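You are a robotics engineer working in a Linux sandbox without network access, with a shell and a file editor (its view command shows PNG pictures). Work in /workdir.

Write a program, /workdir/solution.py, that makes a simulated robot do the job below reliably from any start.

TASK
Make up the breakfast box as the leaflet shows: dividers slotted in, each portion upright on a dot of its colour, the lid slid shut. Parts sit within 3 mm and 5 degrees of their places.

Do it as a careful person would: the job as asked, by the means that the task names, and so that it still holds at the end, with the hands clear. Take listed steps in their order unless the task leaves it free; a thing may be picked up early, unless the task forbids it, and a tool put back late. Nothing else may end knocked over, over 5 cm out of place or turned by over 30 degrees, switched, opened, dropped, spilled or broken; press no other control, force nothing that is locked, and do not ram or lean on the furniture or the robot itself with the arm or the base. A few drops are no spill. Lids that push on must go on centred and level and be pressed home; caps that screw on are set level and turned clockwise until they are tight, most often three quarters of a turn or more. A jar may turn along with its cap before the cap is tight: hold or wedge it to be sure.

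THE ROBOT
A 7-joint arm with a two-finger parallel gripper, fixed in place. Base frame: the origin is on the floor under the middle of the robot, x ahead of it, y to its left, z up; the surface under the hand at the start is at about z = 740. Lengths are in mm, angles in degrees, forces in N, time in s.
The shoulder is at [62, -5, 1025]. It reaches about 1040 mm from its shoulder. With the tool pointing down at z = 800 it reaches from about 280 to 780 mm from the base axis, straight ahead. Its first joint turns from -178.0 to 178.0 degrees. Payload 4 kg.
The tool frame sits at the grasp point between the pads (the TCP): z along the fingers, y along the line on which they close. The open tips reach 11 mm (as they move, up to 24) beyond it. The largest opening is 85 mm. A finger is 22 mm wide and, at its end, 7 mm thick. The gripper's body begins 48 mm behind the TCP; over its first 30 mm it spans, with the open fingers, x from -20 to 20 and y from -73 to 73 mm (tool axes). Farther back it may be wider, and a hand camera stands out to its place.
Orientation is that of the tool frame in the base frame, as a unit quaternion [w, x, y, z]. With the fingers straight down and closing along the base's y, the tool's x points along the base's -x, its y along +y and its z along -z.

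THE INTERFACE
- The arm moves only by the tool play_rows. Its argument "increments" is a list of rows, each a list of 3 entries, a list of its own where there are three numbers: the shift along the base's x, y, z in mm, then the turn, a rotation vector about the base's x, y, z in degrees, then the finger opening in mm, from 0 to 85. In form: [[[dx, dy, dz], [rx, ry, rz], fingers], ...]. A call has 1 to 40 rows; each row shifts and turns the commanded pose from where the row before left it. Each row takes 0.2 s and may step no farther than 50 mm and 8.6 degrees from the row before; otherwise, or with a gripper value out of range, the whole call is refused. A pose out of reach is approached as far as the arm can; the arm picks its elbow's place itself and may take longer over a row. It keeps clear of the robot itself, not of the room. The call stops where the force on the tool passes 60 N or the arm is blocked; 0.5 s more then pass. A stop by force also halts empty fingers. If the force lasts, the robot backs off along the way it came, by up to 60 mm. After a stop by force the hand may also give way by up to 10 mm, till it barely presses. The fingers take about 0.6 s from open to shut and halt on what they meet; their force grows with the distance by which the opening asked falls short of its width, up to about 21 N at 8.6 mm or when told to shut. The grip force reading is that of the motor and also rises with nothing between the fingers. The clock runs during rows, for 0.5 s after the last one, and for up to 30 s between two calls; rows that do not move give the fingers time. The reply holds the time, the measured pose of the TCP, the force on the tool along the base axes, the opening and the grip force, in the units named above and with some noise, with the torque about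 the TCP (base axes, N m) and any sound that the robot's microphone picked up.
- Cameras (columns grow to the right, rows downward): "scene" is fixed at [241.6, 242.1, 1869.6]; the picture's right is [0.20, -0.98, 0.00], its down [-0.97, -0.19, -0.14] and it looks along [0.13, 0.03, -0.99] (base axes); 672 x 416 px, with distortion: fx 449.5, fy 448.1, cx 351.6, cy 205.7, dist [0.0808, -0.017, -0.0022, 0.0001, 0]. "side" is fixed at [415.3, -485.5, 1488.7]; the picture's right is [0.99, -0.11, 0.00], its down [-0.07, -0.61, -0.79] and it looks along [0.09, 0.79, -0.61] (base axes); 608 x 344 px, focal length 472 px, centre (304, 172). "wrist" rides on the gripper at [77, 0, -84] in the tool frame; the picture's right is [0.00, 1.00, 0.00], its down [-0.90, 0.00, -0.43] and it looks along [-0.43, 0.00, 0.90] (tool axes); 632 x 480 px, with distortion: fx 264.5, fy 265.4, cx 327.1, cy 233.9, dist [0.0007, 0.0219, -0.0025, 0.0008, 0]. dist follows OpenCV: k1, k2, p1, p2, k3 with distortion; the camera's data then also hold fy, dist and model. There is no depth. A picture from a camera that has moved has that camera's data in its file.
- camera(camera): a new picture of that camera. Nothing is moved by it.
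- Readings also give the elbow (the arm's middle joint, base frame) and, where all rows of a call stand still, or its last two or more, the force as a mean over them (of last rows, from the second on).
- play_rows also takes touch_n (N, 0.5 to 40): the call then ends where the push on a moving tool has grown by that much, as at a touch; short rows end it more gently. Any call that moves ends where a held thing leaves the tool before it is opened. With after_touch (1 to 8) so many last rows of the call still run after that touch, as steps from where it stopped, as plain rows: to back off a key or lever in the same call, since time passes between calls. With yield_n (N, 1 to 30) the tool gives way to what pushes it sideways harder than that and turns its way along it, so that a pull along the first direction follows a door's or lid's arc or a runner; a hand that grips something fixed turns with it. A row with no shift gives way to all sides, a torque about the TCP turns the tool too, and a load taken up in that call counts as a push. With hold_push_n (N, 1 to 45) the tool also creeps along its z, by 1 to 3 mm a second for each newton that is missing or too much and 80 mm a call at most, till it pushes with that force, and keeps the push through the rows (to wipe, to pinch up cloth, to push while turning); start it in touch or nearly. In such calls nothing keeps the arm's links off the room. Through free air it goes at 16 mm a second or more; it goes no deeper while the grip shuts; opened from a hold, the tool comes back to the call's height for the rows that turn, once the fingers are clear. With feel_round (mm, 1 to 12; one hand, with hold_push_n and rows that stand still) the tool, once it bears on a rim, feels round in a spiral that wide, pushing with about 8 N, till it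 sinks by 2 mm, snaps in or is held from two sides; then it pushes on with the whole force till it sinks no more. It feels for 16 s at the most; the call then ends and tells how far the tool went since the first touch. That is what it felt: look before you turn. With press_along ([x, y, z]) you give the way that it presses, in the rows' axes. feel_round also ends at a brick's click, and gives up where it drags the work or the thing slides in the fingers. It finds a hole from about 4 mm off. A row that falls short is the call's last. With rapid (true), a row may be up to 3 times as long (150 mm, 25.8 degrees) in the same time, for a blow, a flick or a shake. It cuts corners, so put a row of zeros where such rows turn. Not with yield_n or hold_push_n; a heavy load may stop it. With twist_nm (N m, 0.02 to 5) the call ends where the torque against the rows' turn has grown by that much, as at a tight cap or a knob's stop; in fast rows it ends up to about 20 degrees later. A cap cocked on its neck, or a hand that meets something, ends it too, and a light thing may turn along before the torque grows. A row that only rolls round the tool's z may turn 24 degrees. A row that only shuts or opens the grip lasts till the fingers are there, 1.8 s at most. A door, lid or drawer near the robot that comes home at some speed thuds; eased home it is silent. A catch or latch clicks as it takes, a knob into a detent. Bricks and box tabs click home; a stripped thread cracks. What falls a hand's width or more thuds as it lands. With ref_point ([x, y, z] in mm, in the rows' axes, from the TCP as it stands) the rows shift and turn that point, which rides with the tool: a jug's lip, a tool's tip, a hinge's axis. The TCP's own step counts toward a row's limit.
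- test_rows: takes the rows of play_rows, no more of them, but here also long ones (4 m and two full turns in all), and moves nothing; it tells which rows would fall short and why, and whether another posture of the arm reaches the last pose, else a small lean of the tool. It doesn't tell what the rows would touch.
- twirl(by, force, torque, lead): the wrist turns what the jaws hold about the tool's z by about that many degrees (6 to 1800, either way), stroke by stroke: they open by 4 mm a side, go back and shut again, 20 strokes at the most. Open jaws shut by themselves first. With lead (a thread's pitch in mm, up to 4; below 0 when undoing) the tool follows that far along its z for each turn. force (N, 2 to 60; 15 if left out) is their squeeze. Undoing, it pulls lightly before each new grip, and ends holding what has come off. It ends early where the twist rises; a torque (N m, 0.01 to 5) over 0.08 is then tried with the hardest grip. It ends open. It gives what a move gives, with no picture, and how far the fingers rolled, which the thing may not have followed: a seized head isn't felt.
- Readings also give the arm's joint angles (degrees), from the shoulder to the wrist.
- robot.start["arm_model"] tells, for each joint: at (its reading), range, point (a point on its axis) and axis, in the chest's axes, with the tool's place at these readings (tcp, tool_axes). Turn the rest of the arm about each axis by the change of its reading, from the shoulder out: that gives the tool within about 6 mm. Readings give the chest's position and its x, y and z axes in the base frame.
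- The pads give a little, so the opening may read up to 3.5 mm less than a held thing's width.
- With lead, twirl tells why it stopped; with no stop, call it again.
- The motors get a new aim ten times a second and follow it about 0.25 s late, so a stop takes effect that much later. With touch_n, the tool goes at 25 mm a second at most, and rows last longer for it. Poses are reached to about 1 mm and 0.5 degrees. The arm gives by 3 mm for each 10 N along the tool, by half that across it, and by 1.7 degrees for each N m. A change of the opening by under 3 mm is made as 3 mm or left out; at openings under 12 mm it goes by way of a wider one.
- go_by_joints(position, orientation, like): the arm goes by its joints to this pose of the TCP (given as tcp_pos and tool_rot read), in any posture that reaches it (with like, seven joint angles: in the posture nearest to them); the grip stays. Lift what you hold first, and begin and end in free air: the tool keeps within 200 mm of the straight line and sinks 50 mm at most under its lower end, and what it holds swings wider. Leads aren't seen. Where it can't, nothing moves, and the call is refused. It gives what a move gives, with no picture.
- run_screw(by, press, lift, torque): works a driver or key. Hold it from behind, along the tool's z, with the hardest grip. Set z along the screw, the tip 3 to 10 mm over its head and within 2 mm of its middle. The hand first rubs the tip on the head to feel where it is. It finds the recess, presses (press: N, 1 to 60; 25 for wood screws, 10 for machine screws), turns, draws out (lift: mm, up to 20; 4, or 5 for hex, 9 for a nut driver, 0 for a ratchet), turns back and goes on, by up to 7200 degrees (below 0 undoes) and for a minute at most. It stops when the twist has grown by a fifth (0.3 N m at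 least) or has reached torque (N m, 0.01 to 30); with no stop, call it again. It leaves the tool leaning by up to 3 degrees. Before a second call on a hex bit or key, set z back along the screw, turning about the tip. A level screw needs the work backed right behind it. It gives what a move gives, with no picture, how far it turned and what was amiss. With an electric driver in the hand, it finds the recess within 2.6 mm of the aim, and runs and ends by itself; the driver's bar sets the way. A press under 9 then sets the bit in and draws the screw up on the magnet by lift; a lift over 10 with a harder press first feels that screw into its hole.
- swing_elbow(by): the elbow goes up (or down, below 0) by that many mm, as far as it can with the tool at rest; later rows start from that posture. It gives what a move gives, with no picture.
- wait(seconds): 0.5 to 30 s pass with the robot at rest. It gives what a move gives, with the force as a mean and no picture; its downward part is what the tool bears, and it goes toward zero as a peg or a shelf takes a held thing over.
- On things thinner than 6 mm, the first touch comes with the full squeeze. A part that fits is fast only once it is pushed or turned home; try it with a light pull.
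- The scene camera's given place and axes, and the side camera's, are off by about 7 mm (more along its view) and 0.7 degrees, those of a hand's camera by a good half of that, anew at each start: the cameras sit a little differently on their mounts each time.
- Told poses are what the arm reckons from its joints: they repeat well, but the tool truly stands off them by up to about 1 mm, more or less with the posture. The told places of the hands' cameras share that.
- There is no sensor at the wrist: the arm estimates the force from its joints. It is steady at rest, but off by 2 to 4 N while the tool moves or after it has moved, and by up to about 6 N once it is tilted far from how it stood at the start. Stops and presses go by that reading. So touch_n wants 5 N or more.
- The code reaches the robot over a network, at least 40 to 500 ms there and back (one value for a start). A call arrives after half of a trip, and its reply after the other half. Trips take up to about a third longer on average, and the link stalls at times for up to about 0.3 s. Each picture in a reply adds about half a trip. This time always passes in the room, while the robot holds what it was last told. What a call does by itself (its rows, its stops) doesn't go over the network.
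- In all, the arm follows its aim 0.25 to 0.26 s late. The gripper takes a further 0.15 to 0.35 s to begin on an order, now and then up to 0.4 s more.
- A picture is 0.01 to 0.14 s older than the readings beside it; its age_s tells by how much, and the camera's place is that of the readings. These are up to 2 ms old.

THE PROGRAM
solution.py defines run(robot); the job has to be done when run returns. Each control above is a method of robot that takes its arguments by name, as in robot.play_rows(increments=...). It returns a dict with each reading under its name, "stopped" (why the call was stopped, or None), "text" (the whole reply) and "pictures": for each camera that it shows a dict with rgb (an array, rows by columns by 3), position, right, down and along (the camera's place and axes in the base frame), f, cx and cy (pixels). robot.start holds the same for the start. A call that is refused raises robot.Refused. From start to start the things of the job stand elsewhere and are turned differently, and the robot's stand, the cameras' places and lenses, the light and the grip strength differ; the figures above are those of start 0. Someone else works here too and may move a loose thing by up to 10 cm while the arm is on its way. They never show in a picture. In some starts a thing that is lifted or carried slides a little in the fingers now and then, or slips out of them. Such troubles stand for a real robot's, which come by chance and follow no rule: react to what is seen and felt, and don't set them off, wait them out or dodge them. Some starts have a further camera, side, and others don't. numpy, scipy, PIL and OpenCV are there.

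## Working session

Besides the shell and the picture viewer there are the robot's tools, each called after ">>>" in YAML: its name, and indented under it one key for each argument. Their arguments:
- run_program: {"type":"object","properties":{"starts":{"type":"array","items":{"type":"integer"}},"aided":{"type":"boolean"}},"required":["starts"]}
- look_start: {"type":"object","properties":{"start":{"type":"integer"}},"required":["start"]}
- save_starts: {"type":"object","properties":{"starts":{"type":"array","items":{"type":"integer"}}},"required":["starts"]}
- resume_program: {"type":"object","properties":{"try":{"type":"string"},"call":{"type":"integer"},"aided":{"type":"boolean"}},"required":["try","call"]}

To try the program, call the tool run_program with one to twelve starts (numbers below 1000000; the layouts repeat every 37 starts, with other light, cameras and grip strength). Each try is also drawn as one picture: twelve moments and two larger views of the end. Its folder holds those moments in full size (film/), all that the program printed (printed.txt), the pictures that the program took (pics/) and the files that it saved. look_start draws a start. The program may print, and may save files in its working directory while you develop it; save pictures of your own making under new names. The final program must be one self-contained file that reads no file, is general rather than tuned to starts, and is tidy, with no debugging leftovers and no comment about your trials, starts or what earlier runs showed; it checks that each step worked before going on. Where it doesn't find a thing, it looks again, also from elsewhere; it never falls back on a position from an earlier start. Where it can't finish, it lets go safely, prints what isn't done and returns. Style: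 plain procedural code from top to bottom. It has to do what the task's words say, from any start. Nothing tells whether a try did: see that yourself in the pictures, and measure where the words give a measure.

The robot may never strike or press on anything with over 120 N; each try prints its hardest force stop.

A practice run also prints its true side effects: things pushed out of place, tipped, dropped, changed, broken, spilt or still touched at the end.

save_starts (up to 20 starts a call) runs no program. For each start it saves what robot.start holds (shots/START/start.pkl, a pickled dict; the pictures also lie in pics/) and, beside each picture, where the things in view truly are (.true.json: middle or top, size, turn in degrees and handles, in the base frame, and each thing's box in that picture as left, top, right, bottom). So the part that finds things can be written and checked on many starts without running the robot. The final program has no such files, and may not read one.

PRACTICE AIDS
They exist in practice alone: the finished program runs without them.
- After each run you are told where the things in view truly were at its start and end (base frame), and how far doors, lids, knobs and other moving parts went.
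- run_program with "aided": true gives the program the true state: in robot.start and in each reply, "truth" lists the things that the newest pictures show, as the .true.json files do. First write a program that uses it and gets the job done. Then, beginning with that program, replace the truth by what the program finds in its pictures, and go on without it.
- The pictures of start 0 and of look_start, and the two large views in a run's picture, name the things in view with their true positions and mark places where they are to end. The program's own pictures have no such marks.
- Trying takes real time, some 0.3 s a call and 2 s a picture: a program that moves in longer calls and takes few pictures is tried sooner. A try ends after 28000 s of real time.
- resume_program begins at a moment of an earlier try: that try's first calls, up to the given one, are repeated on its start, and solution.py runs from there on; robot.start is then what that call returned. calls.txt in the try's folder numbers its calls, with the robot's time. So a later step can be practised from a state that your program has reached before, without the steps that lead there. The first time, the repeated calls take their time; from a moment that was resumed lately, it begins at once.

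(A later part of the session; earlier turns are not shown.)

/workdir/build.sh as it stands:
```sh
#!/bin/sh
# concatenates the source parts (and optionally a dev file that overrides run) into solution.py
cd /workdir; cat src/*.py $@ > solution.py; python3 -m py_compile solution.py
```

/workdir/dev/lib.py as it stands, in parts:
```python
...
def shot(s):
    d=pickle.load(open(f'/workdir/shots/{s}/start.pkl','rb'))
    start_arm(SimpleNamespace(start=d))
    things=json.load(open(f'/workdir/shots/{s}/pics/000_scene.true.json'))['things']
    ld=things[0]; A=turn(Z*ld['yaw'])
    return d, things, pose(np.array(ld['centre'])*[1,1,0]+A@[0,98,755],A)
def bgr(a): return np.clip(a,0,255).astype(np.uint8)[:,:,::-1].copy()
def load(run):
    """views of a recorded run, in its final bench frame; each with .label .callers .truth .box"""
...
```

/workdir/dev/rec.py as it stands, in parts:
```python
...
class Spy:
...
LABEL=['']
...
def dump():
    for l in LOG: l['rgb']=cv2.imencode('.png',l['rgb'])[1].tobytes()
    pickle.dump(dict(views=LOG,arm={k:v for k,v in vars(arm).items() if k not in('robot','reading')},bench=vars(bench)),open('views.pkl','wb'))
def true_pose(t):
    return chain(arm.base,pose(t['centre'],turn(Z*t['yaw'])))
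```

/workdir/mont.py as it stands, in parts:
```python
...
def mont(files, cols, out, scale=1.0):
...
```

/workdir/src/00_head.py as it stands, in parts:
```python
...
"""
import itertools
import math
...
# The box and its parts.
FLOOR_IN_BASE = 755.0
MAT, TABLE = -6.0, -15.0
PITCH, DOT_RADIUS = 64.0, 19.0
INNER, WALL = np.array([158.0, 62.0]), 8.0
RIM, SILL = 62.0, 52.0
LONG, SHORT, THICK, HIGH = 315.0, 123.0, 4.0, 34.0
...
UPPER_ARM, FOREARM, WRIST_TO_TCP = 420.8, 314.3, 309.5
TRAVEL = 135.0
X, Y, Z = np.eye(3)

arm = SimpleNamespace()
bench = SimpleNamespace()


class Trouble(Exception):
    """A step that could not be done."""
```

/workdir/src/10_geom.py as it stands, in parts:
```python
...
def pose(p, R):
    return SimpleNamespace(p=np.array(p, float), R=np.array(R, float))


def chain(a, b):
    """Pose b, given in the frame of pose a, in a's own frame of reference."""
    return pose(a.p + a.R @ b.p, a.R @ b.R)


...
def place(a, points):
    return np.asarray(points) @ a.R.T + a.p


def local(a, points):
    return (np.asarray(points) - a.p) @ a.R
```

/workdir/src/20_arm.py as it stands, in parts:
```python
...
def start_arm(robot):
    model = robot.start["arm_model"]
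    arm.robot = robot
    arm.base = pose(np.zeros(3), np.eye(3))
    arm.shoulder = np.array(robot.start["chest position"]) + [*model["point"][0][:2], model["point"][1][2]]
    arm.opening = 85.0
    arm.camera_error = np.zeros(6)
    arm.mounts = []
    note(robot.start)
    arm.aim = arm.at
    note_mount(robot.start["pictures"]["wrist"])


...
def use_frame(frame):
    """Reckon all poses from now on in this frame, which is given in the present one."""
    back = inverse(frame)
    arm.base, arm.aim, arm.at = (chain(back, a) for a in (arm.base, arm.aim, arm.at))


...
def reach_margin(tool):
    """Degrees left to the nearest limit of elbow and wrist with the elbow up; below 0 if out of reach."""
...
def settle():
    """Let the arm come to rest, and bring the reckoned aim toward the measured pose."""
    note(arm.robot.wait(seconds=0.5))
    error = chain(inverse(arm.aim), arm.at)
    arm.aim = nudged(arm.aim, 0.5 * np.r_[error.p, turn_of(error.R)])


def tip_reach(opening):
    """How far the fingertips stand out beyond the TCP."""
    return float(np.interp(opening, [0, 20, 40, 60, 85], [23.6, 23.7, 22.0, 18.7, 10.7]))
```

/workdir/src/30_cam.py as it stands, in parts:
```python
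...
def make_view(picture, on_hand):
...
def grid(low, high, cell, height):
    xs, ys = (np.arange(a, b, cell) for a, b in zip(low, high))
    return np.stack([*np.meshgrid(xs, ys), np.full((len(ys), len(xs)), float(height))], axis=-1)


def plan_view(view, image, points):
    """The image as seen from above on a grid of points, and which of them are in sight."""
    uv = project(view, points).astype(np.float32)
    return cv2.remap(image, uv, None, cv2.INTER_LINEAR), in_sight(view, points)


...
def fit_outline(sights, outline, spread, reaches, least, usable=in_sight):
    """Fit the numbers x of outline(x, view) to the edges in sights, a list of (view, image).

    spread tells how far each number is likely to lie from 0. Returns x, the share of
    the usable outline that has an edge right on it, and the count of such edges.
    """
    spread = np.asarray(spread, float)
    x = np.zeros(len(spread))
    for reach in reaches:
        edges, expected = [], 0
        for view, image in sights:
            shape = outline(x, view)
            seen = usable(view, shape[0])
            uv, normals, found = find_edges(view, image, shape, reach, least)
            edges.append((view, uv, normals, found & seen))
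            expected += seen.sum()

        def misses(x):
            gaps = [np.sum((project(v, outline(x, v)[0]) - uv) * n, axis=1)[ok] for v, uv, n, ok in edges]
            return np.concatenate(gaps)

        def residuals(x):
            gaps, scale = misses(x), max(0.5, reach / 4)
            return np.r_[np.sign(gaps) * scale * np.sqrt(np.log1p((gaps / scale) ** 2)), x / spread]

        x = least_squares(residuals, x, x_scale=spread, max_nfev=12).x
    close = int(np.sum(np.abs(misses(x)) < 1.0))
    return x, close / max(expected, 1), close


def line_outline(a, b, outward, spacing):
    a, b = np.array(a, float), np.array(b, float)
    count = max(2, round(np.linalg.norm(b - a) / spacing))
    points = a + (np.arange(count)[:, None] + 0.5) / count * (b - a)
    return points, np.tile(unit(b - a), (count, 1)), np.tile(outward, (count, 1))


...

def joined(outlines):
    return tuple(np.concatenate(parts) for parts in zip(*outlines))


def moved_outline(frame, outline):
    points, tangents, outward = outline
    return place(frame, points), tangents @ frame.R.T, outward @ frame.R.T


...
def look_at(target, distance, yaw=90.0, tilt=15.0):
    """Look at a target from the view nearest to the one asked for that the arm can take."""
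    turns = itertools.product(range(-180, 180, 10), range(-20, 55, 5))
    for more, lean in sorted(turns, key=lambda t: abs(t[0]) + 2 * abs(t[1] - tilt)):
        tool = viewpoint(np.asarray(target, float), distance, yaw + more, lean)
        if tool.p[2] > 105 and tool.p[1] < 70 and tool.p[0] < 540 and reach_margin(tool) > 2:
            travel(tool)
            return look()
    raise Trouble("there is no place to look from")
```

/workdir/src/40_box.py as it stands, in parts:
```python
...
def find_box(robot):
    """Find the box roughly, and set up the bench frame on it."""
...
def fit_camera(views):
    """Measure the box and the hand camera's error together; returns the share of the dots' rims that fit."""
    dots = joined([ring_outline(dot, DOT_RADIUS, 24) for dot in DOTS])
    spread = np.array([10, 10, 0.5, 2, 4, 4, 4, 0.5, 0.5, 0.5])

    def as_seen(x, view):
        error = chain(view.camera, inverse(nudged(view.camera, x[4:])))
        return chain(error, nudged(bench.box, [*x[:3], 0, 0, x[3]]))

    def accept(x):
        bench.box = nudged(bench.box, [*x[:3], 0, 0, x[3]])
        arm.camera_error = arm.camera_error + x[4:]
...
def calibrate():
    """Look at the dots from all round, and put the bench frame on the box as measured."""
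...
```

View /workdir/v/a.png

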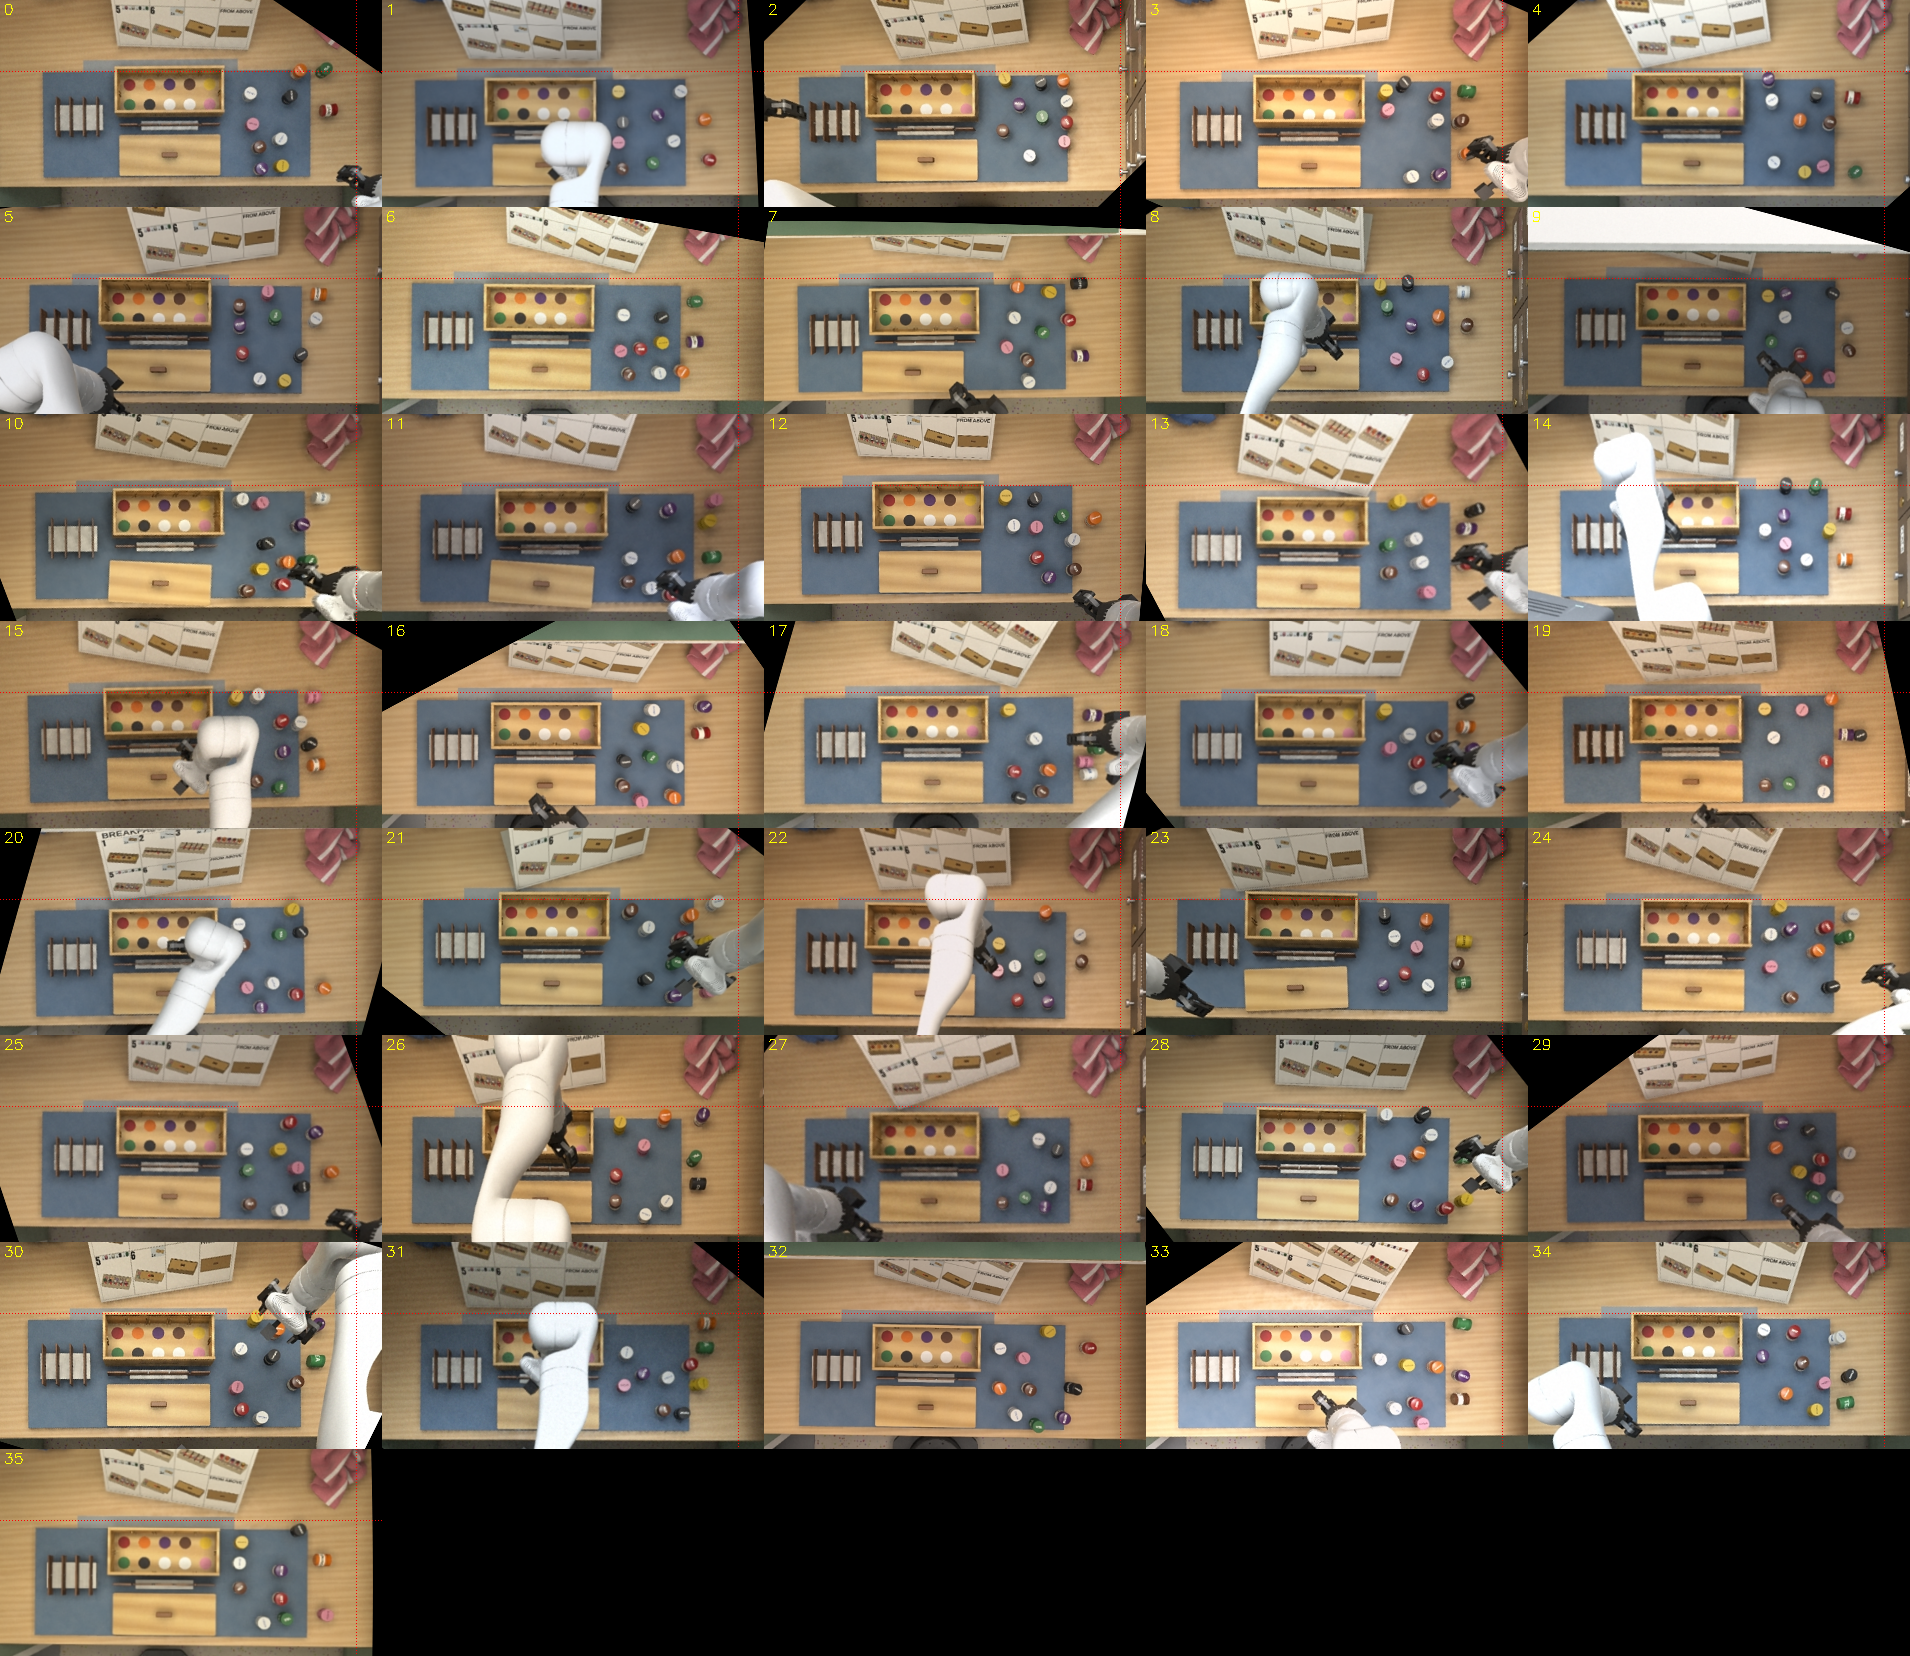

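```bash
cd /workdir/dev; cat > t6.py <<'E'
from lib import *
for s,e in ((7,330-29*3.2),(9,330-45*3.2),(16,330-20*3.2),(32,330-17*3.2),(17,None)):
    d,things,B=shot(s); use_frame(B)
    v=make_view(d['pictures']['scene'],False); print(s,v.camera.p,e)
V=load('009_start17')
v=V[3]
ims=[]
for v in (V[3],V[6],V[4]):
    im,ok=plan_view(v,v.rgb,grid((-190,-115),(190,90),0.25,61.5)); im=bgr(im[::-1])
    for x in (-166,-158,158,166): im[::6,int((x+190)*4)]=(0,0,255)
    for y in (-70,-62,62,70): im[int((90-y)*4)-1,::6]=(0,0,255)
    ims.append(im)
mont(ims[:2],1,'../v/a.png')
E
python3 t6.py
```

```text
7 [  75.24   98.43 1093.7 ] 237.2
9 [ 166.52  169.07 1423.2 ] 186.0
16 [ -77.78   81.04 1082.1 ] 266.0
32 [  -7.07   55.87 1101.1 ] 275.6
17 [ -59.7 -123.3 1101.2] None
```

View /workdir/v/a.png

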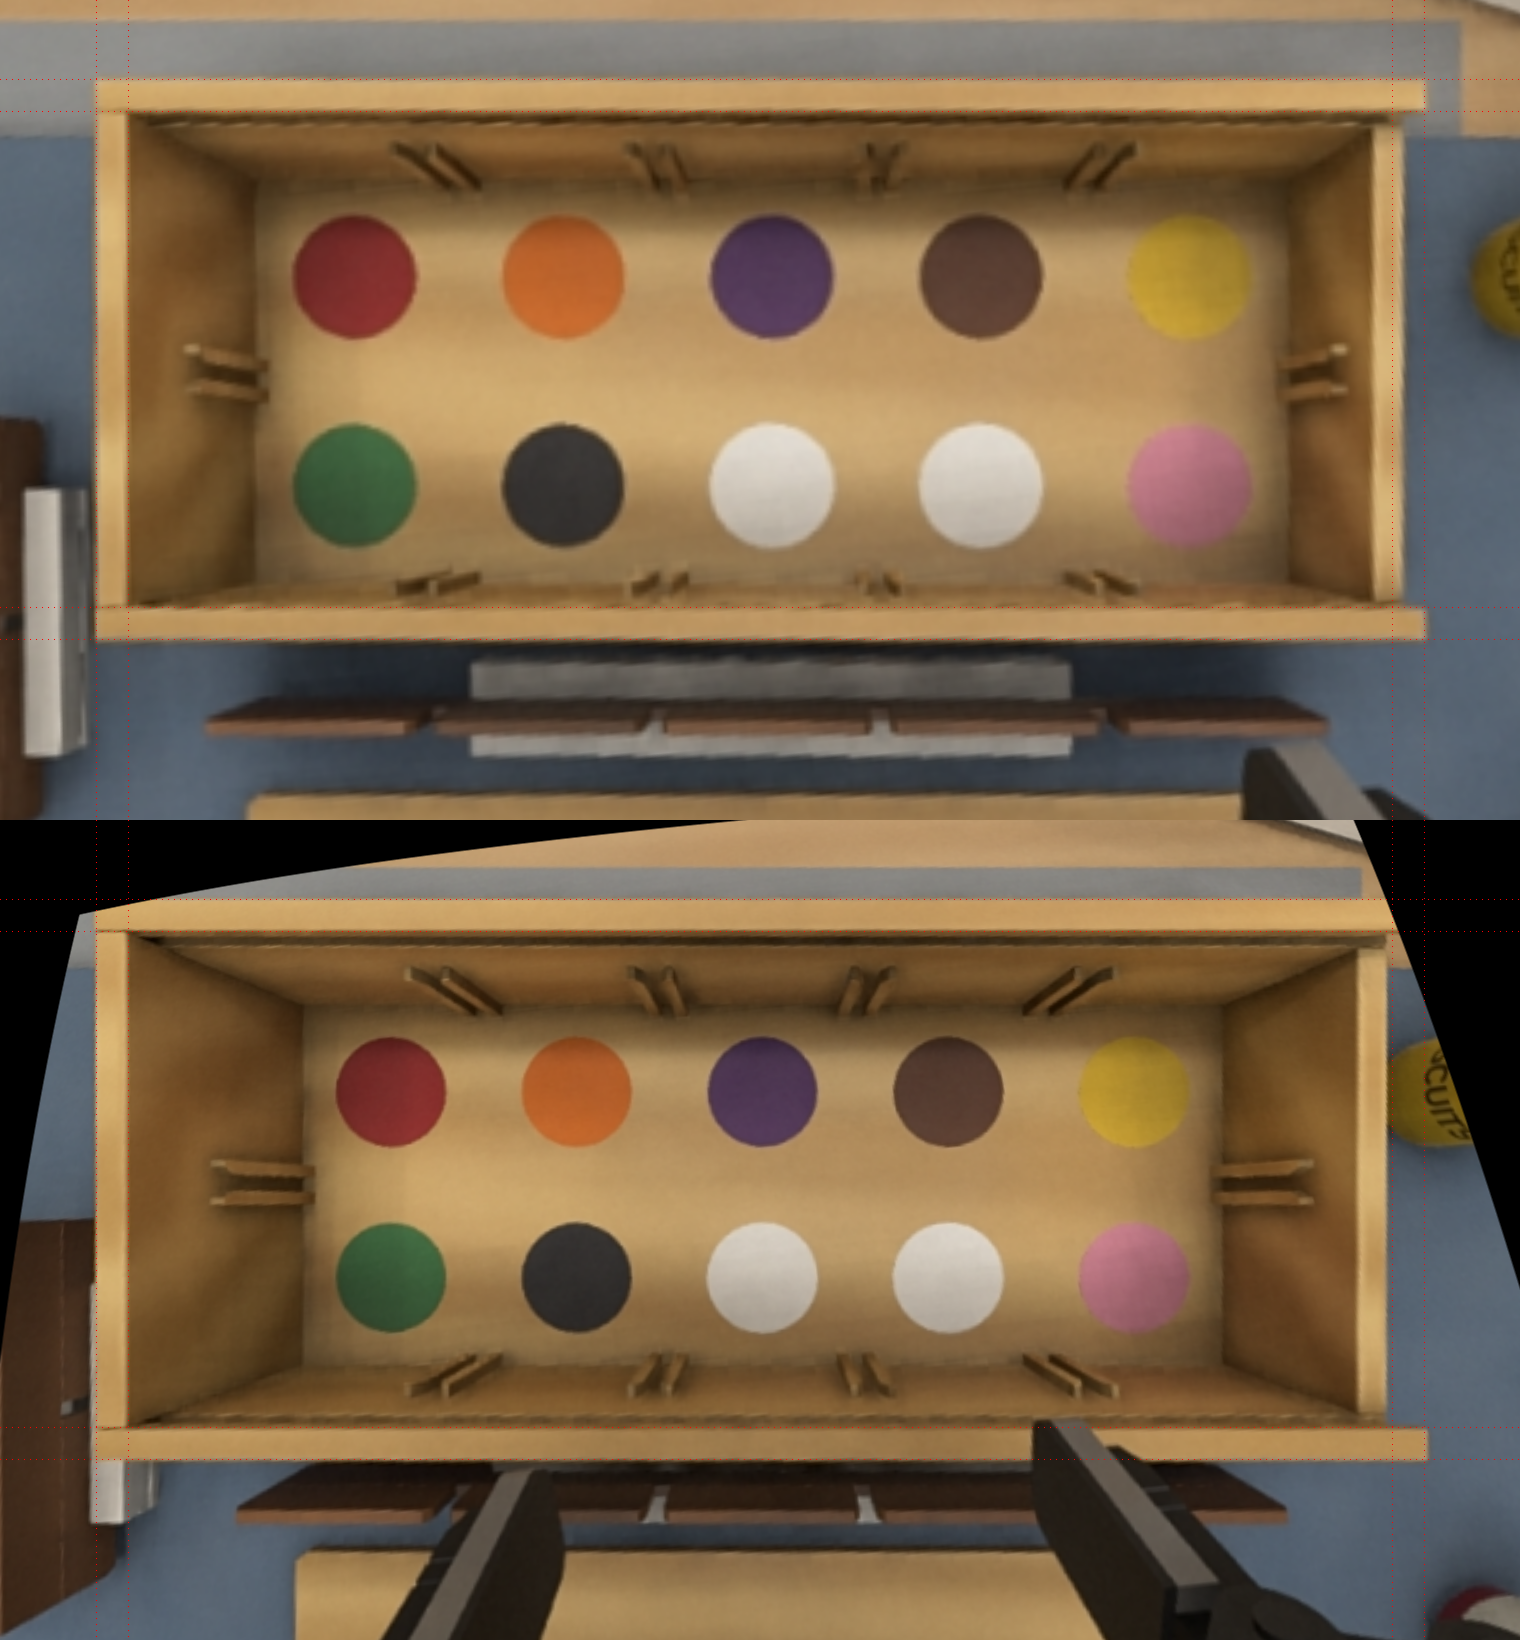

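```bash
cd /workdir; python3 - <<'E'
s=open('src/00_head.py').read()
s=s.replace('FLOOR_IN_BASE = 755.0\nMAT, TABLE = -6.0, -15.0','FLOOR_IN_BASE = 755.5\nMAT, TABLE = -6.5, -15.5').replace('RIM, SILL = 62.0, 52.0','RIM, SILL = 61.5, 51.5')
s=s.replace('''TRAVEL = 135.0
''','''TRAVEL = 135.0
# Sections of a finger: how far behind the tip, how thick from the pad's face, half the width.
FINGER = ([(back, 7.3, 11.0) for back in np.arange(0, 37, 3.5)]
          + [(back, 13.5, 7.0) for back in np.arange(8, 37, 3.5)]
          + [(40, 17.0, 13), (45, 24.5, 14), (50, 29.0, 14), (55, 33.7, 14), (63, 33.7, 18), (71, 33.7, 20)])
# Spheres round the gripper's body, its camera and the wrist: x, y, z and radius in the tool frame.
BODY = np.array([(0, -20, -68, 24), (0, 20, -68, 24), (0, 0, -105, 44), (0, 0, -140, 48), (0, 0, -190, 52),
                 (0, 0, -250, 60), (0, 0, -310, 72), (72, 0, -98, 32), (45, 0, -125, 30)], float)
''')
open('src/00_head.py','w').write(s)
s=open('src/20_arm.py').read()
s=s.replace("0.5 * np.r_[error.p","0.3 * np.r_[error.p")
s=s.replace("    arm.mounts = []\n","    arm.gain = np.ones(3, np.float32)\n    arm.mounts = []\n")
open('src/20_arm.py','w').write(s)
s=open('src/30_cam.py').read()
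s=s.replace("seen = usable(view, shape[0])","seen = usable(view, shape[0]) & shape[2].any(axis=1)")
s=s.replace("if tool.p[2] > 105 and tool.p[1] < 70 and tool.p[0] < 540 and reach_margin(tool) > 2:","if tool.p[2] > 100 and reach_margin(tool) > 2 and clearance(tool, 85.0, []) > 15:")
s=s.replace('''def joined(outlines):''','''def block_outline(frame, size, eye, spacing):
    """The edges of a block; only those that bound its shape as seen from the eye point outward."""
    eye, half, axes = local(frame, eye), np.asarray(size) / 2, np.eye(3)
    edges = []
    for (i, j, k), a, b in itertools.product(((0, 1, 2), (1, 2, 0), (2, 0, 1)), (1, -1), (1, -1)):
        outward = a * axes[j] + b * axes[k]
        bounds = (a * eye[j] > half[j]) != (b * eye[k] > half[k])
        edges.append(line_outline((outward - axes[i]) * half, (outward + axes[i]) * half, outward * bounds, spacing))
    return moved_outline(frame, joined(edges))


def joined(outlines):''')
open('src/30_cam.py','w').write(s)
s=open('src/40_box.py').read()
s=s.replace("[10, 10, 0.5, 2, 4, 4, 4, 0.5, 0.5, 0.5]","[10, 10, 0.5, 2, 5, 5, 5, 0.5, 0.5, 0.5]")
open('src/40_box.py','w').write(s)
E
cat > src/25_clear.py <<'E'
# --------------------------------------------------------------- clearance

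def block(frame, centre, size):
    return SimpleNamespace(pose=chain(frame, pose(centre, np.eye(3))), half=np.array(size) / 2, round=False)


def can(frame, radius, height):
    return SimpleNamespace(pose=frame, half=np.array([radius, radius, height / 2]), round=True)


def distance_to(solid, points):
    inside = local(solid.pose, points)
    if solid.round:
        beyond = np.stack([np.hypot(inside[..., 0], inside[..., 1]), np.abs(inside[..., 2])], -1) - solid.half[1:]
    else:
        beyond = np.abs(inside) - solid.half
    return np.linalg.norm(np.maximum(beyond, 0), axis=-1) + np.minimum(beyond.max(axis=-1), 0)


@functools.lru_cache(maxsize=None)
def hand_spheres(opening):
    tip = tip_reach(opening)
    fingers = [(x, side * (opening / 2 + out), tip - back, 0.0) for back, thick, half in FINGER
               for side in (1, -1) for out in (0.0, thick) for x in np.linspace(-half, half, 5)]
    return np.vstack([fingers, BODY])


def clearance(tool, opening, solids):
    """The least gap between the hand and these solids, the mat, or the bounds of the working room."""
    spheres = hand_spheres(opening)
    points, radii = place(tool, spheres[:, :3]), spheres[:, 3]
    x, y, z = points.T
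    behind = np.where(np.abs(x) < 300, 95.0, 135.0) + 0.2 * np.minimum(z, 350.0)
    gaps = [z - MAT, behind - y, SIDE_ROOM - np.abs(x)] + [distance_to(solid, points) for solid in solids]
    return float(np.min(np.min(gaps, axis=0) - radii))


E
sed -i 's/^import itertools/import functools\nimport itertools/; s/^TRAVEL = 135.0/TRAVEL, SIDE_ROOM = 135.0, 640.0/' src/00_head.py
cat > dev/d1.py <<'E'
def run(robot):
    robot=Spy(robot)
    try:
        start_arm(robot)
        T=robot.start['truth']
        find_box(robot)
        LABEL[0]='cal'; calibrate()
        print('cam',arm.camera_error,'base z',arm.base.p[2])
        LABEL[0]='short'; look_at((-290,-72,20),260,90,20); look_at((-269,-72,30),190,90,10)
        LABEL[0]='long'; look_at((0,-140,20),300,90,15); look_at((0,-98,30),280,0,0)
        LABEL[0]='survey'
        look_at((300,-140,15),340,90,25); look_at((440,-150,15),340,60,25); look_at((450,0,15),340,60,30); look_at((320,0,15),340,90,25)
        LABEL[0]='close'
        for t in T:
            if t['tilt']>5:
                p=true_pose(t).p
                look_at(p,220,90,25); look_at(p,230,0,35); look_at(p+X*50,230,90,15)
    finally:
        dump()
E
./build.sh dev/rec.py dev/d1.py
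```

```text
(no output)
```

>>> run_program:
  starts: [31,23,15,34,33,7,19,26]
  aided: true

```text
start 31: the program ran to its end; ended at 103 s after 69 calls; force stops 0; side effects: letter door is still touched; picture: runs/010_start31/film.png
truly, at the start (base frame, mm): long divider middle [371.0, 314.0, 770.0], turned -45.0 degrees; short divider middle [139.0, 582.0, 770.0], turned 45.0 degrees; short divider middle [169.0, 552.0, 770.0], turned 45.0 degrees; short divider middle [199.0, 523.0, 770.0], turned 45.0 degrees; short divider middle [229.0, 493.0, 770.0], turned 45.0 degrees; strawberry jam jar middle [710.0, 31.0, 772.0], turned 65.0 degrees; marmalade jar middle [848.0, 85.0, 759.0], turned 47.0 degrees; plum jam jar middle [586.0, 114.0, 772.0], turned -159.0 degrees; nut spread jar middle [552.0, -10.0, 772.0], turned -117.0 degrees; biscuit roll middle [690.0, -32.0, 767.0], turned -133.0 degrees; green tea tin middle [790.0, 34.0, 758.0], turned -136.0 degrees; ground coffee tin middle [588.0, -59.0, 771.0], turned 134.0 degrees; creamer tub middle [631.0, 52.0, 769.0], turned -22.0 degrees; creamer tub middle [595.0, 196.0, 769.0], turned 35.0 degrees; sugar drum middle [519.0, 130.0, 769.0], turned -45.0 degrees; sliding lid middle [304.0, 247.0, 760.0], turned -45.0 degrees
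truly, at the end (base frame, mm): long divider middle [371.0, 314.0, 770.0], turned -45.0 degrees; short divider middle [139.0, 582.0, 770.0], turned 45.0 degrees; short divider middle [169.0, 552.0, 770.0], turned 45.0 degrees; short divider middle [199.0, 523.0, 770.0], turned 45.0 degrees; short divider middle [229.0, 493.0, 770.0], turned 45.0 degrees; strawberry jam jar middle [710.0, 31.0, 772.0], turned 65.0 degrees; marmalade jar middle [848.0, 85.0, 759.0], turned 47.0 degrees; plum jam jar middle [586.0, 114.0, 772.0], turned -159.0 degrees; nut spread jar middle [552.0, -10.0, 772.0], turned -117.0 degrees; biscuit roll middle [690.0, -32.0, 767.0], turned -133.0 degrees; green tea tin middle [790.0, 34.0, 758.0], turned -136.0 degrees; ground coffee tin middle [588.0, -59.0, 771.0], turned 134.0 degrees; creamer tub middle [631.0, 52.0, 769.0], turned -22.0 degrees; creamer tub middle [595.0, 196.0, 769.0], turned 35.0 degrees; sugar drum middle [519.0, 130.0, 769.0], turned -45.0 degrees; sliding lid middle [304.0, 247.0, 760.0], turned -45.0 degrees
cam [-1.04  8.48  9.35 -0.35 -0.44  0.02] base z -755.2944426310057

start 23: the program ran to its end; ended at 93 s after 60 calls; force stops 0; side effects: letter door is still touched; picture: runs/010_start23/film.png
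truly, at the start (base frame, mm): long divider middle [406.0, 420.0, 770.0], turned -45.0 degrees; short divider middle [175.0, 688.0, 770.0], turned 45.0 degrees; short divider middle [204.0, 658.0, 770.0], turned 45.0 degrees; short divider middle [234.0, 629.0, 770.0], turned 45.0 degrees; short divider middle [264.0, 599.0, 770.0], turned 45.0 degrees; strawberry jam jar middle [585.0, 159.0, 772.0], turned -71.0 degrees; marmalade jar middle [745.0, 231.0, 772.0], turned 45.0 degrees; plum jam jar middle [513.0, 182.0, 772.0], turned -5.0 degrees; nut spread jar middle [725.0, 69.0, 763.0], turned -159.0 degrees; biscuit roll middle [793.0, 107.0, 758.0], turned -138.0 degrees; green tea tin middle [701.0, 16.0, 759.0], turned -128.0 degrees; ground coffee tin middle [667.0, 333.0, 771.0], turned 47.0 degrees; creamer tub middle [610.0, 84.0, 769.0], turned -83.0 degrees; creamer tub middle [640.0, 262.0, 769.0], turned 144.0 degrees; sugar drum middle [668.0, 192.0, 769.0], turned -109.0 degrees; sliding lid middle [313.0, 369.0, 760.0], turned 138.0 degrees
truly, at the end (base frame, mm): long divider middle [406.0, 420.0, 770.0], turned -45.0 degrees; short divider middle [175.0, 688.0, 770.0], turned 45.0 degrees; short divider middle [204.0, 658.0, 770.0], turned 45.0 degrees; short divider middle [234.0, 629.0, 770.0], turned 45.0 degrees; short divider middle [264.0, 599.0, 770.0], turned 45.0 degrees; strawberry jam jar middle [585.0, 159.0, 772.0], turned -71.0 degrees; marmalade jar middle [711.0, 140.0, 772.0], turned 49.0 degrees; plum jam jar middle [513.0, 182.0, 772.0], turned -5.0 degrees; nut spread jar middle [725.0, 69.0, 763.0], turned -159.0 degrees; biscuit roll middle [793.0, 107.0, 758.0], turned -138.0 degrees; green tea tin middle [701.0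, 16.0, 759.0], turned -128.0 degrees; ground coffee tin middle [667.0, 333.0, 771.0], turned 47.0 degrees; creamer tub middle [610.0, 84.0, 769.0], turned -83.0 degrees; creamer tub middle [640.0, 262.0, 769.0], turned 144.0 degrees; sugar drum middle [668.0, 192.0, 769.0], turned -109.0 degrees; sliding lid middle [313.0, 369.0, 760.0], turned 138.0 degrees
cam [-3.11  1.67 -5.64 -0.11  0.36 -0.24] base z -755.3001821354128

start 15: the program ran to its end; ended at 85 s after 60 calls; force stops 0; side effects: none; picture: runs/010_start15/film.png
truly, at the start (base frame, mm): long divider middle [406.0, 420.0, 770.0], turned -45.0 degrees; short divider middle [175.0, 688.0, 770.0], turned 45.0 degrees; short divider middle [204.0, 658.0, 770.0], turned 45.0 degrees; short divider middle [234.0, 629.0, 770.0], turned 45.0 degrees; short divider middle [264.0, 599.0, 770.0], turned 45.0 degrees; strawberry jam jar middle [726.0, 195.0, 772.0], turned -27.0 degrees; marmalade jar middle [712.0, 21.0, 759.0], turned -129.0 degrees; plum jam jar middle [662.0, 126.0, 772.0], turned 50.0 degrees; nut spread jar middle [537.0, 124.0, 772.0], turned -109.0 degrees; biscuit roll middle [682.0, 349.0, 772.0], turned 8.0 degrees; green tea tin middle [575.0, 57.0, 771.0], turned -145.0 degrees; ground coffee tin middle [742.0, 81.0, 762.0], turned -69.0 degrees; creamer tub middle [734.0, 305.0, 769.0], turned -126.0 degrees; creamer tub middle [764.0, 151.0, 769.0], turned -52.0 degrees; sugar drum middle [860.0, 176.0, 758.0], turned 50.0 degrees; sliding lid middle [339.0, 353.0, 760.0], turned -45.0 degrees
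truly, at the end (base frame, mm): long divider middle [406.0, 420.0, 770.0], turned -45.0 degrees; short divider middle [175.0, 688.0, 770.0], turned 45.0 degrees; short divider middle [204.0, 658.0, 770.0], turned 45.0 degrees; short divider middle [234.0, 629.0, 770.0], turned 45.0 degrees; short divider middle [264.0, 599.0, 770.0], turned 45.0 degrees; strawberry jam jar middle [726.0, 195.0, 772.0], turned -27.0 degrees; marmalade jar middle [712.0, 21.0, 759.0], turned -129.0 degrees; plum jam jar middle [662.0, 126.0, 772.0], turned 50.0 degrees; nut spread jar middle [537.0, 124.0, 772.0], turned -109.0 degrees; biscuit roll middle [682.0, 349.0, 772.0], turned 8.0 degrees; green tea tin middle [575.0, 57.0, 771.0], turned -145.0 degrees; ground coffee tin middle [742.0, 81.0, 762.0], turned -69.0 degrees; creamer tub middle [734.0, 305.0, 769.0], turned -126.0 degrees; creamer tub middle [764.0, 151.0, 769.0], turned -52.0 degrees; sugar drum middle [860.0, 176.0, 758.0], turned 50.0 degrees; sliding lid middle [339.0, 353.0, 760.0], turned -45.0 degrees
cam [-2.63 -0.88 10.29 -0.3  -0.17  0.39] base z -754.4583663431762

start 34: the program ran to its end; ended at 104 s after 60 calls; force stops 0; side effects: none; picture: runs/010_start34/film.png
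truly, at the start (base frame, mm): long divider middle [406.0, 420.0, 770.0], turned -45.0 degrees; short divider middle [175.0, 688.0, 770.0], turned 45.0 degrees; short divider middle [204.0, 658.0, 770.0], turned 45.0 degrees; short divider middle [234.0, 629.0, 770.0], turned 45.0 degrees; short divider middle [264.0, 599.0, 770.0], turned 45.0 degrees; strawberry jam jar middle [723.0, 275.0, 772.0], turned 112.0 degrees; marmalade jar middle [572.0, 158.0, 772.0], turned -163.0 degrees; plum jam jar middle [602.0, 290.0, 772.0], turned -118.0 degrees; nut spread jar middle [675.0, 189.0, 772.0], turned 166.0 degrees; biscuit roll middle [602.0, 58.0, 772.0], turned -133.0 degrees; green tea tin middle [691.0, 5.0, 758.0], turned 53.0 degrees; ground coffee tin middle [758.0, 57.0, 762.0], turned 20.0 degrees; creamer tub middle [662.0, 345.0, 769.0], turned -69.0 degrees; creamer tub middle [813.0, 167.0, 764.0], turned -85.0 degrees; sugar drum middle [680.0, 97.0, 769.0], turned 155.0 degrees; sliding lid middle [339.0, 353.0, 760.0], turned -45.0 degrees
truly, at the end (base frame, mm): long divider middle [406.0, 420.0, 770.0], turned -45.0 degrees; short divider middle [175.0, 688.0, 770.0], turned 45.0 degrees; short divider middle [204.0, 658.0, 770.0], turned 45.0 degrees; short divider middle [234.0, 629.0, 770.0], turned 45.0 degrees; short divider middle [264.0, 599.0, 770.0], turned 45.0 degrees; strawberry jam jar middle [723.0, 275.0, 772.0], turned 112.0 degrees; marmalade jar middle [572.0, 158.0, 772.0], turned -163.0 degrees; plum jam jar middle [602.0, 290.0, 772.0], turned -118.0 degrees; nut spread jar middle [675.0, 189.0, 772.0], turned 166.0 degrees; biscuit roll middle [602.0, 58.0, 772.0], turned -133.0 degrees; green tea tin middle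 [691.0, 5.0, 758.0], turned 53.0 degrees; ground coffee tin middle [758.0, 57.0, 762.0], turned 20.0 degrees; creamer tub middle [662.0, 345.0, 769.0], turned -69.0 degrees; creamer tub middle [813.0, 167.0, 764.0], turned -85.0 degrees; sugar drum middle [680.0, 97.0, 769.0], turned 155.0 degrees; sliding lid middle [339.0, 353.0, 760.0], turned -45.0 degrees
cam [-3.84  0.99 -1.57 -0.07 -0.23  0.13] base z -754.9245149850702

start 33: the program ran to its end; ended at 98 s after 60 calls; force stops 0; side effects: letter door is still touched; picture: runs/010_start33/film.png
truly, at the start (base frame, mm): long divider middle [300.0, 385.0, 770.0], turned -45.0 degrees; short divider middle [69.0, 653.0, 770.0], turned 45.0 degrees; short divider middle [98.0, 623.0, 770.0], turned 45.0 degrees; short divider middle [128.0, 593.0, 770.0], turned 45.0 degrees; short divider middle [158.0, 564.0, 770.0], turned 45.0 degrees; strawberry jam jar middle [482.0, 87.0, 772.0], turned 29.0 degrees; marmalade jar middle [609.0, 121.0, 772.0], turned 170.0 degrees; plum jam jar middle [649.0, 40.0, 763.0], turned 113.0 degrees; nut spread jar middle [596.0, -13.0, 759.0], turned 46.0 degrees; biscuit roll middle [549.0, 189.0, 772.0], turned 139.0 degrees; green tea tin middle [772.0, 151.0, 759.0], turned 36.0 degrees; ground coffee tin middle [628.0, 271.0, 771.0], turned -103.0 degrees; creamer tub middle [503.0, 262.0, 769.0], turned 13.0 degrees; creamer tub middle [426.0, 121.0, 769.0], turned 87.0 degrees; sugar drum middle [454.0, 28.0, 769.0], turned -39.0 degrees; sliding lid middle [233.0, 318.0, 760.0], turned -45.0 degrees
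truly, at the end (base frame, mm): long divider middle [300.0, 385.0, 770.0], turned -45.0 degrees; short divider middle [69.0, 653.0, 770.0], turned 45.0 degrees; short divider middle [98.0, 623.0, 770.0], turned 45.0 degrees; short divider middle [128.0, 593.0, 770.0], turned 45.0 degrees; short divider middle [158.0, 564.0, 770.0], turned 45.0 degrees; strawberry jam jar middle [482.0, 87.0, 772.0], turned 29.0 degrees; marmalade jar middle [609.0, 121.0, 772.0], turned 170.0 degrees; plum jam jar middle [649.0, 40.0, 763.0], turned 113.0 degrees; nut spread jar middle [596.0, -13.0, 759.0], turned 46.0 degrees; biscuit roll middle [549.0, 189.0, 772.0], turned 139.0 degrees; green tea tin middle [772.0, 151.0, 759.0], turned 36.0 degrees; ground coffee tin middle [628.0, 271.0, 771.0], turned -103.0 degrees; creamer tub middle [503.0, 262.0, 769.0], turned 13.0 degrees; creamer tub middle [426.0, 121.0, 769.0], turned 87.0 degrees; sugar drum middle [454.0, 28.0, 769.0], turned -39.0 degrees; sliding lid middle [233.0, 318.0, 760.0], turned -45.0 degrees
cam [ 0.75 -1.05  1.19  0.05 -0.44  0.15] base z -755.1062812763785

start 7: the program ran to its end; ended at 90 s after 60 calls; force stops 0; side effects: letter door is still touched; picture: runs/010_start7/film.png
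truly, at the start (base frame, mm): long divider middle [300.0, 455.0, 770.0], turned -45.0 degrees; short divider middle [69.0, 723.0, 770.0], turned 45.0 degrees; short divider middle [98.0, 694.0, 770.0], turned 45.0 degrees; short divider middle [128.0, 664.0, 770.0], turned 45.0 degrees; short divider middle [158.0, 634.0, 770.0], turned 45.0 degrees; strawberry jam jar middle [663.0, 183.0, 772.0], turned 156.0 degrees; marmalade jar middle [624.0, 370.0, 772.0], turned -144.0 degrees; plum jam jar middle [610.0, 69.0, 759.0], turned -135.0 degrees; nut spread jar middle [482.0, 187.0, 772.0], turned 174.0 degrees; biscuit roll middle [682.0, 288.0, 772.0], turned 104.0 degrees; green tea tin middle [578.0, 214.0, 771.0], turned 1.0 degrees; ground coffee tin middle [772.0, 234.0, 758.0], turned 49.0 degrees; creamer tub middle [549.0, 310.0, 769.0], turned -102.0 degrees; creamer tub middle [437.0, 137.0, 769.0], turned -15.0 degrees; sugar drum middle [466.0, 262.0, 769.0], turned 74.0 degrees; sliding lid middle [199.0, 414.0, 760.0], turned -46.0 degrees
truly, at the end (base frame, mm): long divider middle [300.0, 455.0, 770.0], turned -45.0 degrees; short divider middle [69.0, 723.0, 770.0], turned 45.0 degrees; short divider middle [98.0, 694.0, 770.0], turned 45.0 degrees; short divider middle [128.0, 664.0, 770.0], turned 45.0 degrees; short divider middle [158.0, 634.0, 770.0], turned 45.0 degrees; strawberry jam jar middle [663.0, 183.0, 772.0], turned 156.0 degrees; marmalade jar middle [624.0, 370.0, 772.0], turned -144.0 degrees; plum jam jar middle [610.0, 69.0, 759.0], turned -135.0 degrees; nut spread jar middle [482.0, 187.0, 772.0], turned 174.0 degrees; biscuit roll middle [682.0, 288.0, 772.0], turned 104.0 degrees; green tea tin middle [578.0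, 214.0, 771.0], turned 1.0 degrees; ground coffee tin middle [772.0, 234.0, 758.0], turned 49.0 degrees; creamer tub middle [549.0, 310.0, 769.0], turned -102.0 degrees; creamer tub middle [437.0, 137.0, 769.0], turned -15.0 degrees; sugar drum middle [466.0, 262.0, 769.0], turned 74.0 degrees; sliding lid middle [199.0, 414.0, 760.0], turned -46.0 degrees
cam [ 2.79 -1.4  -2.41 -0.06  0.31  0.47] base z -755.287631717653

start 19: the program ran to its end; ended at 85 s after 51 calls; force stops 0; side effects: letter door is still touched; picture: runs/010_start19/film.png
truly, at the start (base frame, mm): long divider middle [406.0, 420.0, 770.0], turned -45.0 degrees; short divider middle [175.0, 688.0, 770.0], turned 45.0 degrees; short divider middle [204.0, 658.0, 770.0], turned 45.0 degrees; short divider middle [234.0, 629.0, 770.0], turned 45.0 degrees; short divider middle [264.0, 599.0, 770.0], turned 45.0 degrees; strawberry jam jar middle [683.0, 102.0, 772.0], turned -134.0 degrees; marmalade jar middle [830.0, 223.0, 772.0], turned 23.0 degrees; plum jam jar middle [786.0, 113.0, 759.0], turned 41.0 degrees; nut spread jar middle [499.0, 181.0, 772.0], turned -45.0 degrees; biscuit roll middle [665.0, 346.0, 772.0], turned -45.0 degrees; green tea tin middle [554.0, 133.0, 771.0], turned 120.0 degrees; ground coffee tin middle [815.0, 81.0, 762.0], turned -21.0 degrees; creamer tub middle [622.0, 266.0, 769.0], turned 170.0 degrees; creamer tub middle [612.0, 39.0, 769.0], turned 35.0 degrees; sugar drum middle [743.0, 264.0, 769.0], turned 10.0 degrees; sliding lid middle [339.0, 353.0, 760.0], turned -45.0 degrees
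truly, at the end (base frame, mm): long divider middle [406.0, 420.0, 770.0], turned -45.0 degrees; short divider middle [175.0, 688.0, 770.0], turned 45.0 degrees; short divider middle [204.0, 658.0, 770.0], turned 45.0 degrees; short divider middle [234.0, 629.0, 770.0], turned 45.0 degrees; short divider middle [264.0, 599.0, 770.0], turned 45.0 degrees; strawberry jam jar middle [683.0, 102.0, 772.0], turned -134.0 degrees; marmalade jar middle [830.0, 223.0, 772.0], turned 23.0 degrees; plum jam jar middle [786.0, 113.0, 759.0], turned 41.0 degrees; nut spread jar middle [499.0, 181.0, 772.0], turned -45.0 degrees; biscuit roll middle [665.0, 346.0, 772.0], turned -45.0 degrees; green tea tin middle [554.0, 133.0, 771.0], turned 120.0 degrees; ground coffee tin middle [815.0, 81.0, 762.0], turned -21.0 degrees; creamer tub middle [622.0, 266.0, 769.0], turned 170.0 degrees; creamer tub middle [612.0, 39.0, 769.0], turned 35.0 degrees; sugar drum middle [743.0, 264.0, 769.0], turned 10.0 degrees; sliding lid middle [339.0, 353.0, 760.0], turned -45.0 degrees
cam [ 1.56  2.35  2.15 -0.02 -0.11 -0.37] base z -755.3732288411107

start 26: the program ran to its end; ended at 80 s after 51 calls; force stops 0; side effects: letter door is still touched; picture: runs/010_start26/film.png
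truly, at the start (base frame, mm): long divider middle [371.0, 385.0, 770.0], turned -45.0 degrees; short divider middle [139.0, 653.0, 770.0], turned 45.0 degrees; short divider middle [169.0, 623.0, 770.0], turned 45.0 degrees; short divider middle [199.0, 593.0, 770.0], turned 45.0 degrees; short divider middle [228.0, 564.0, 770.0], turned 45.0 degrees; strawberry jam jar middle [523.0, 202.0, 772.0], turned 90.0 degrees; marmalade jar middle [759.0, 224.0, 772.0], turned 143.0 degrees; plum jam jar middle [853.0, 146.0, 763.0], turned -146.0 degrees; nut spread jar middle [464.0, 146.0, 772.0], turned -45.0 degrees; biscuit roll middle [645.0, 307.0, 772.0], turned -155.0 degrees; green tea tin middle [743.0, 70.0, 762.0], turned -22.0 degrees; ground coffee tin middle [697.0, 6.0, 758.0], turned -136.0 degrees; creamer tub middle [501.0, 52.0, 769.0], turned 113.0 degrees; creamer tub middle [577.0, 34.0, 769.0], turned 11.0 degrees; sugar drum middle [650.0, 206.0, 769.0], turned -167.0 degrees; sliding lid middle [304.0, 318.0, 760.0], turned -45.0 degrees
truly, at the end (base frame, mm): long divider middle [371.0, 385.0, 770.0], turned -45.0 degrees; short divider middle [139.0, 653.0, 770.0], turned 45.0 degrees; short divider middle [169.0, 623.0, 770.0], turned 45.0 degrees; short divider middle [199.0, 593.0, 770.0], turned 45.0 degrees; short divider middle [228.0, 564.0, 770.0], turned 45.0 degrees; strawberry jam jar middle [523.0, 202.0, 772.0], turned 90.0 degrees; marmalade jar middle [759.0, 224.0, 772.0], turned 143.0 degrees; plum jam jar middle [853.0, 146.0, 763.0], turned -146.0 degrees; nut spread jar middle [464.0, 146.0, 772.0], turned -45.0 degrees; biscuit roll middle [645.0, 307.0, 772.0], turned -155.0 degrees; green tea tin middle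 [743.0, 70.0, 762.0], turned -22.0 degrees; ground coffee tin middle [697.0, 6.0, 758.0], turned -136.0 degrees; creamer tub middle [501.0, 52.0, 769.0], turned 113.0 degrees; creamer tub middle [577.0, 34.0, 769.0], turned 11.0 degrees; sugar drum middle [650.0, 206.0, 769.0], turned -167.0 degrees; sliding lid middle [304.0, 318.0, 760.0], turned -45.0 degrees
cam [-5.18  2.72 -3.78  0.41 -0.14 -0.01] base z -755.8348236587105
```

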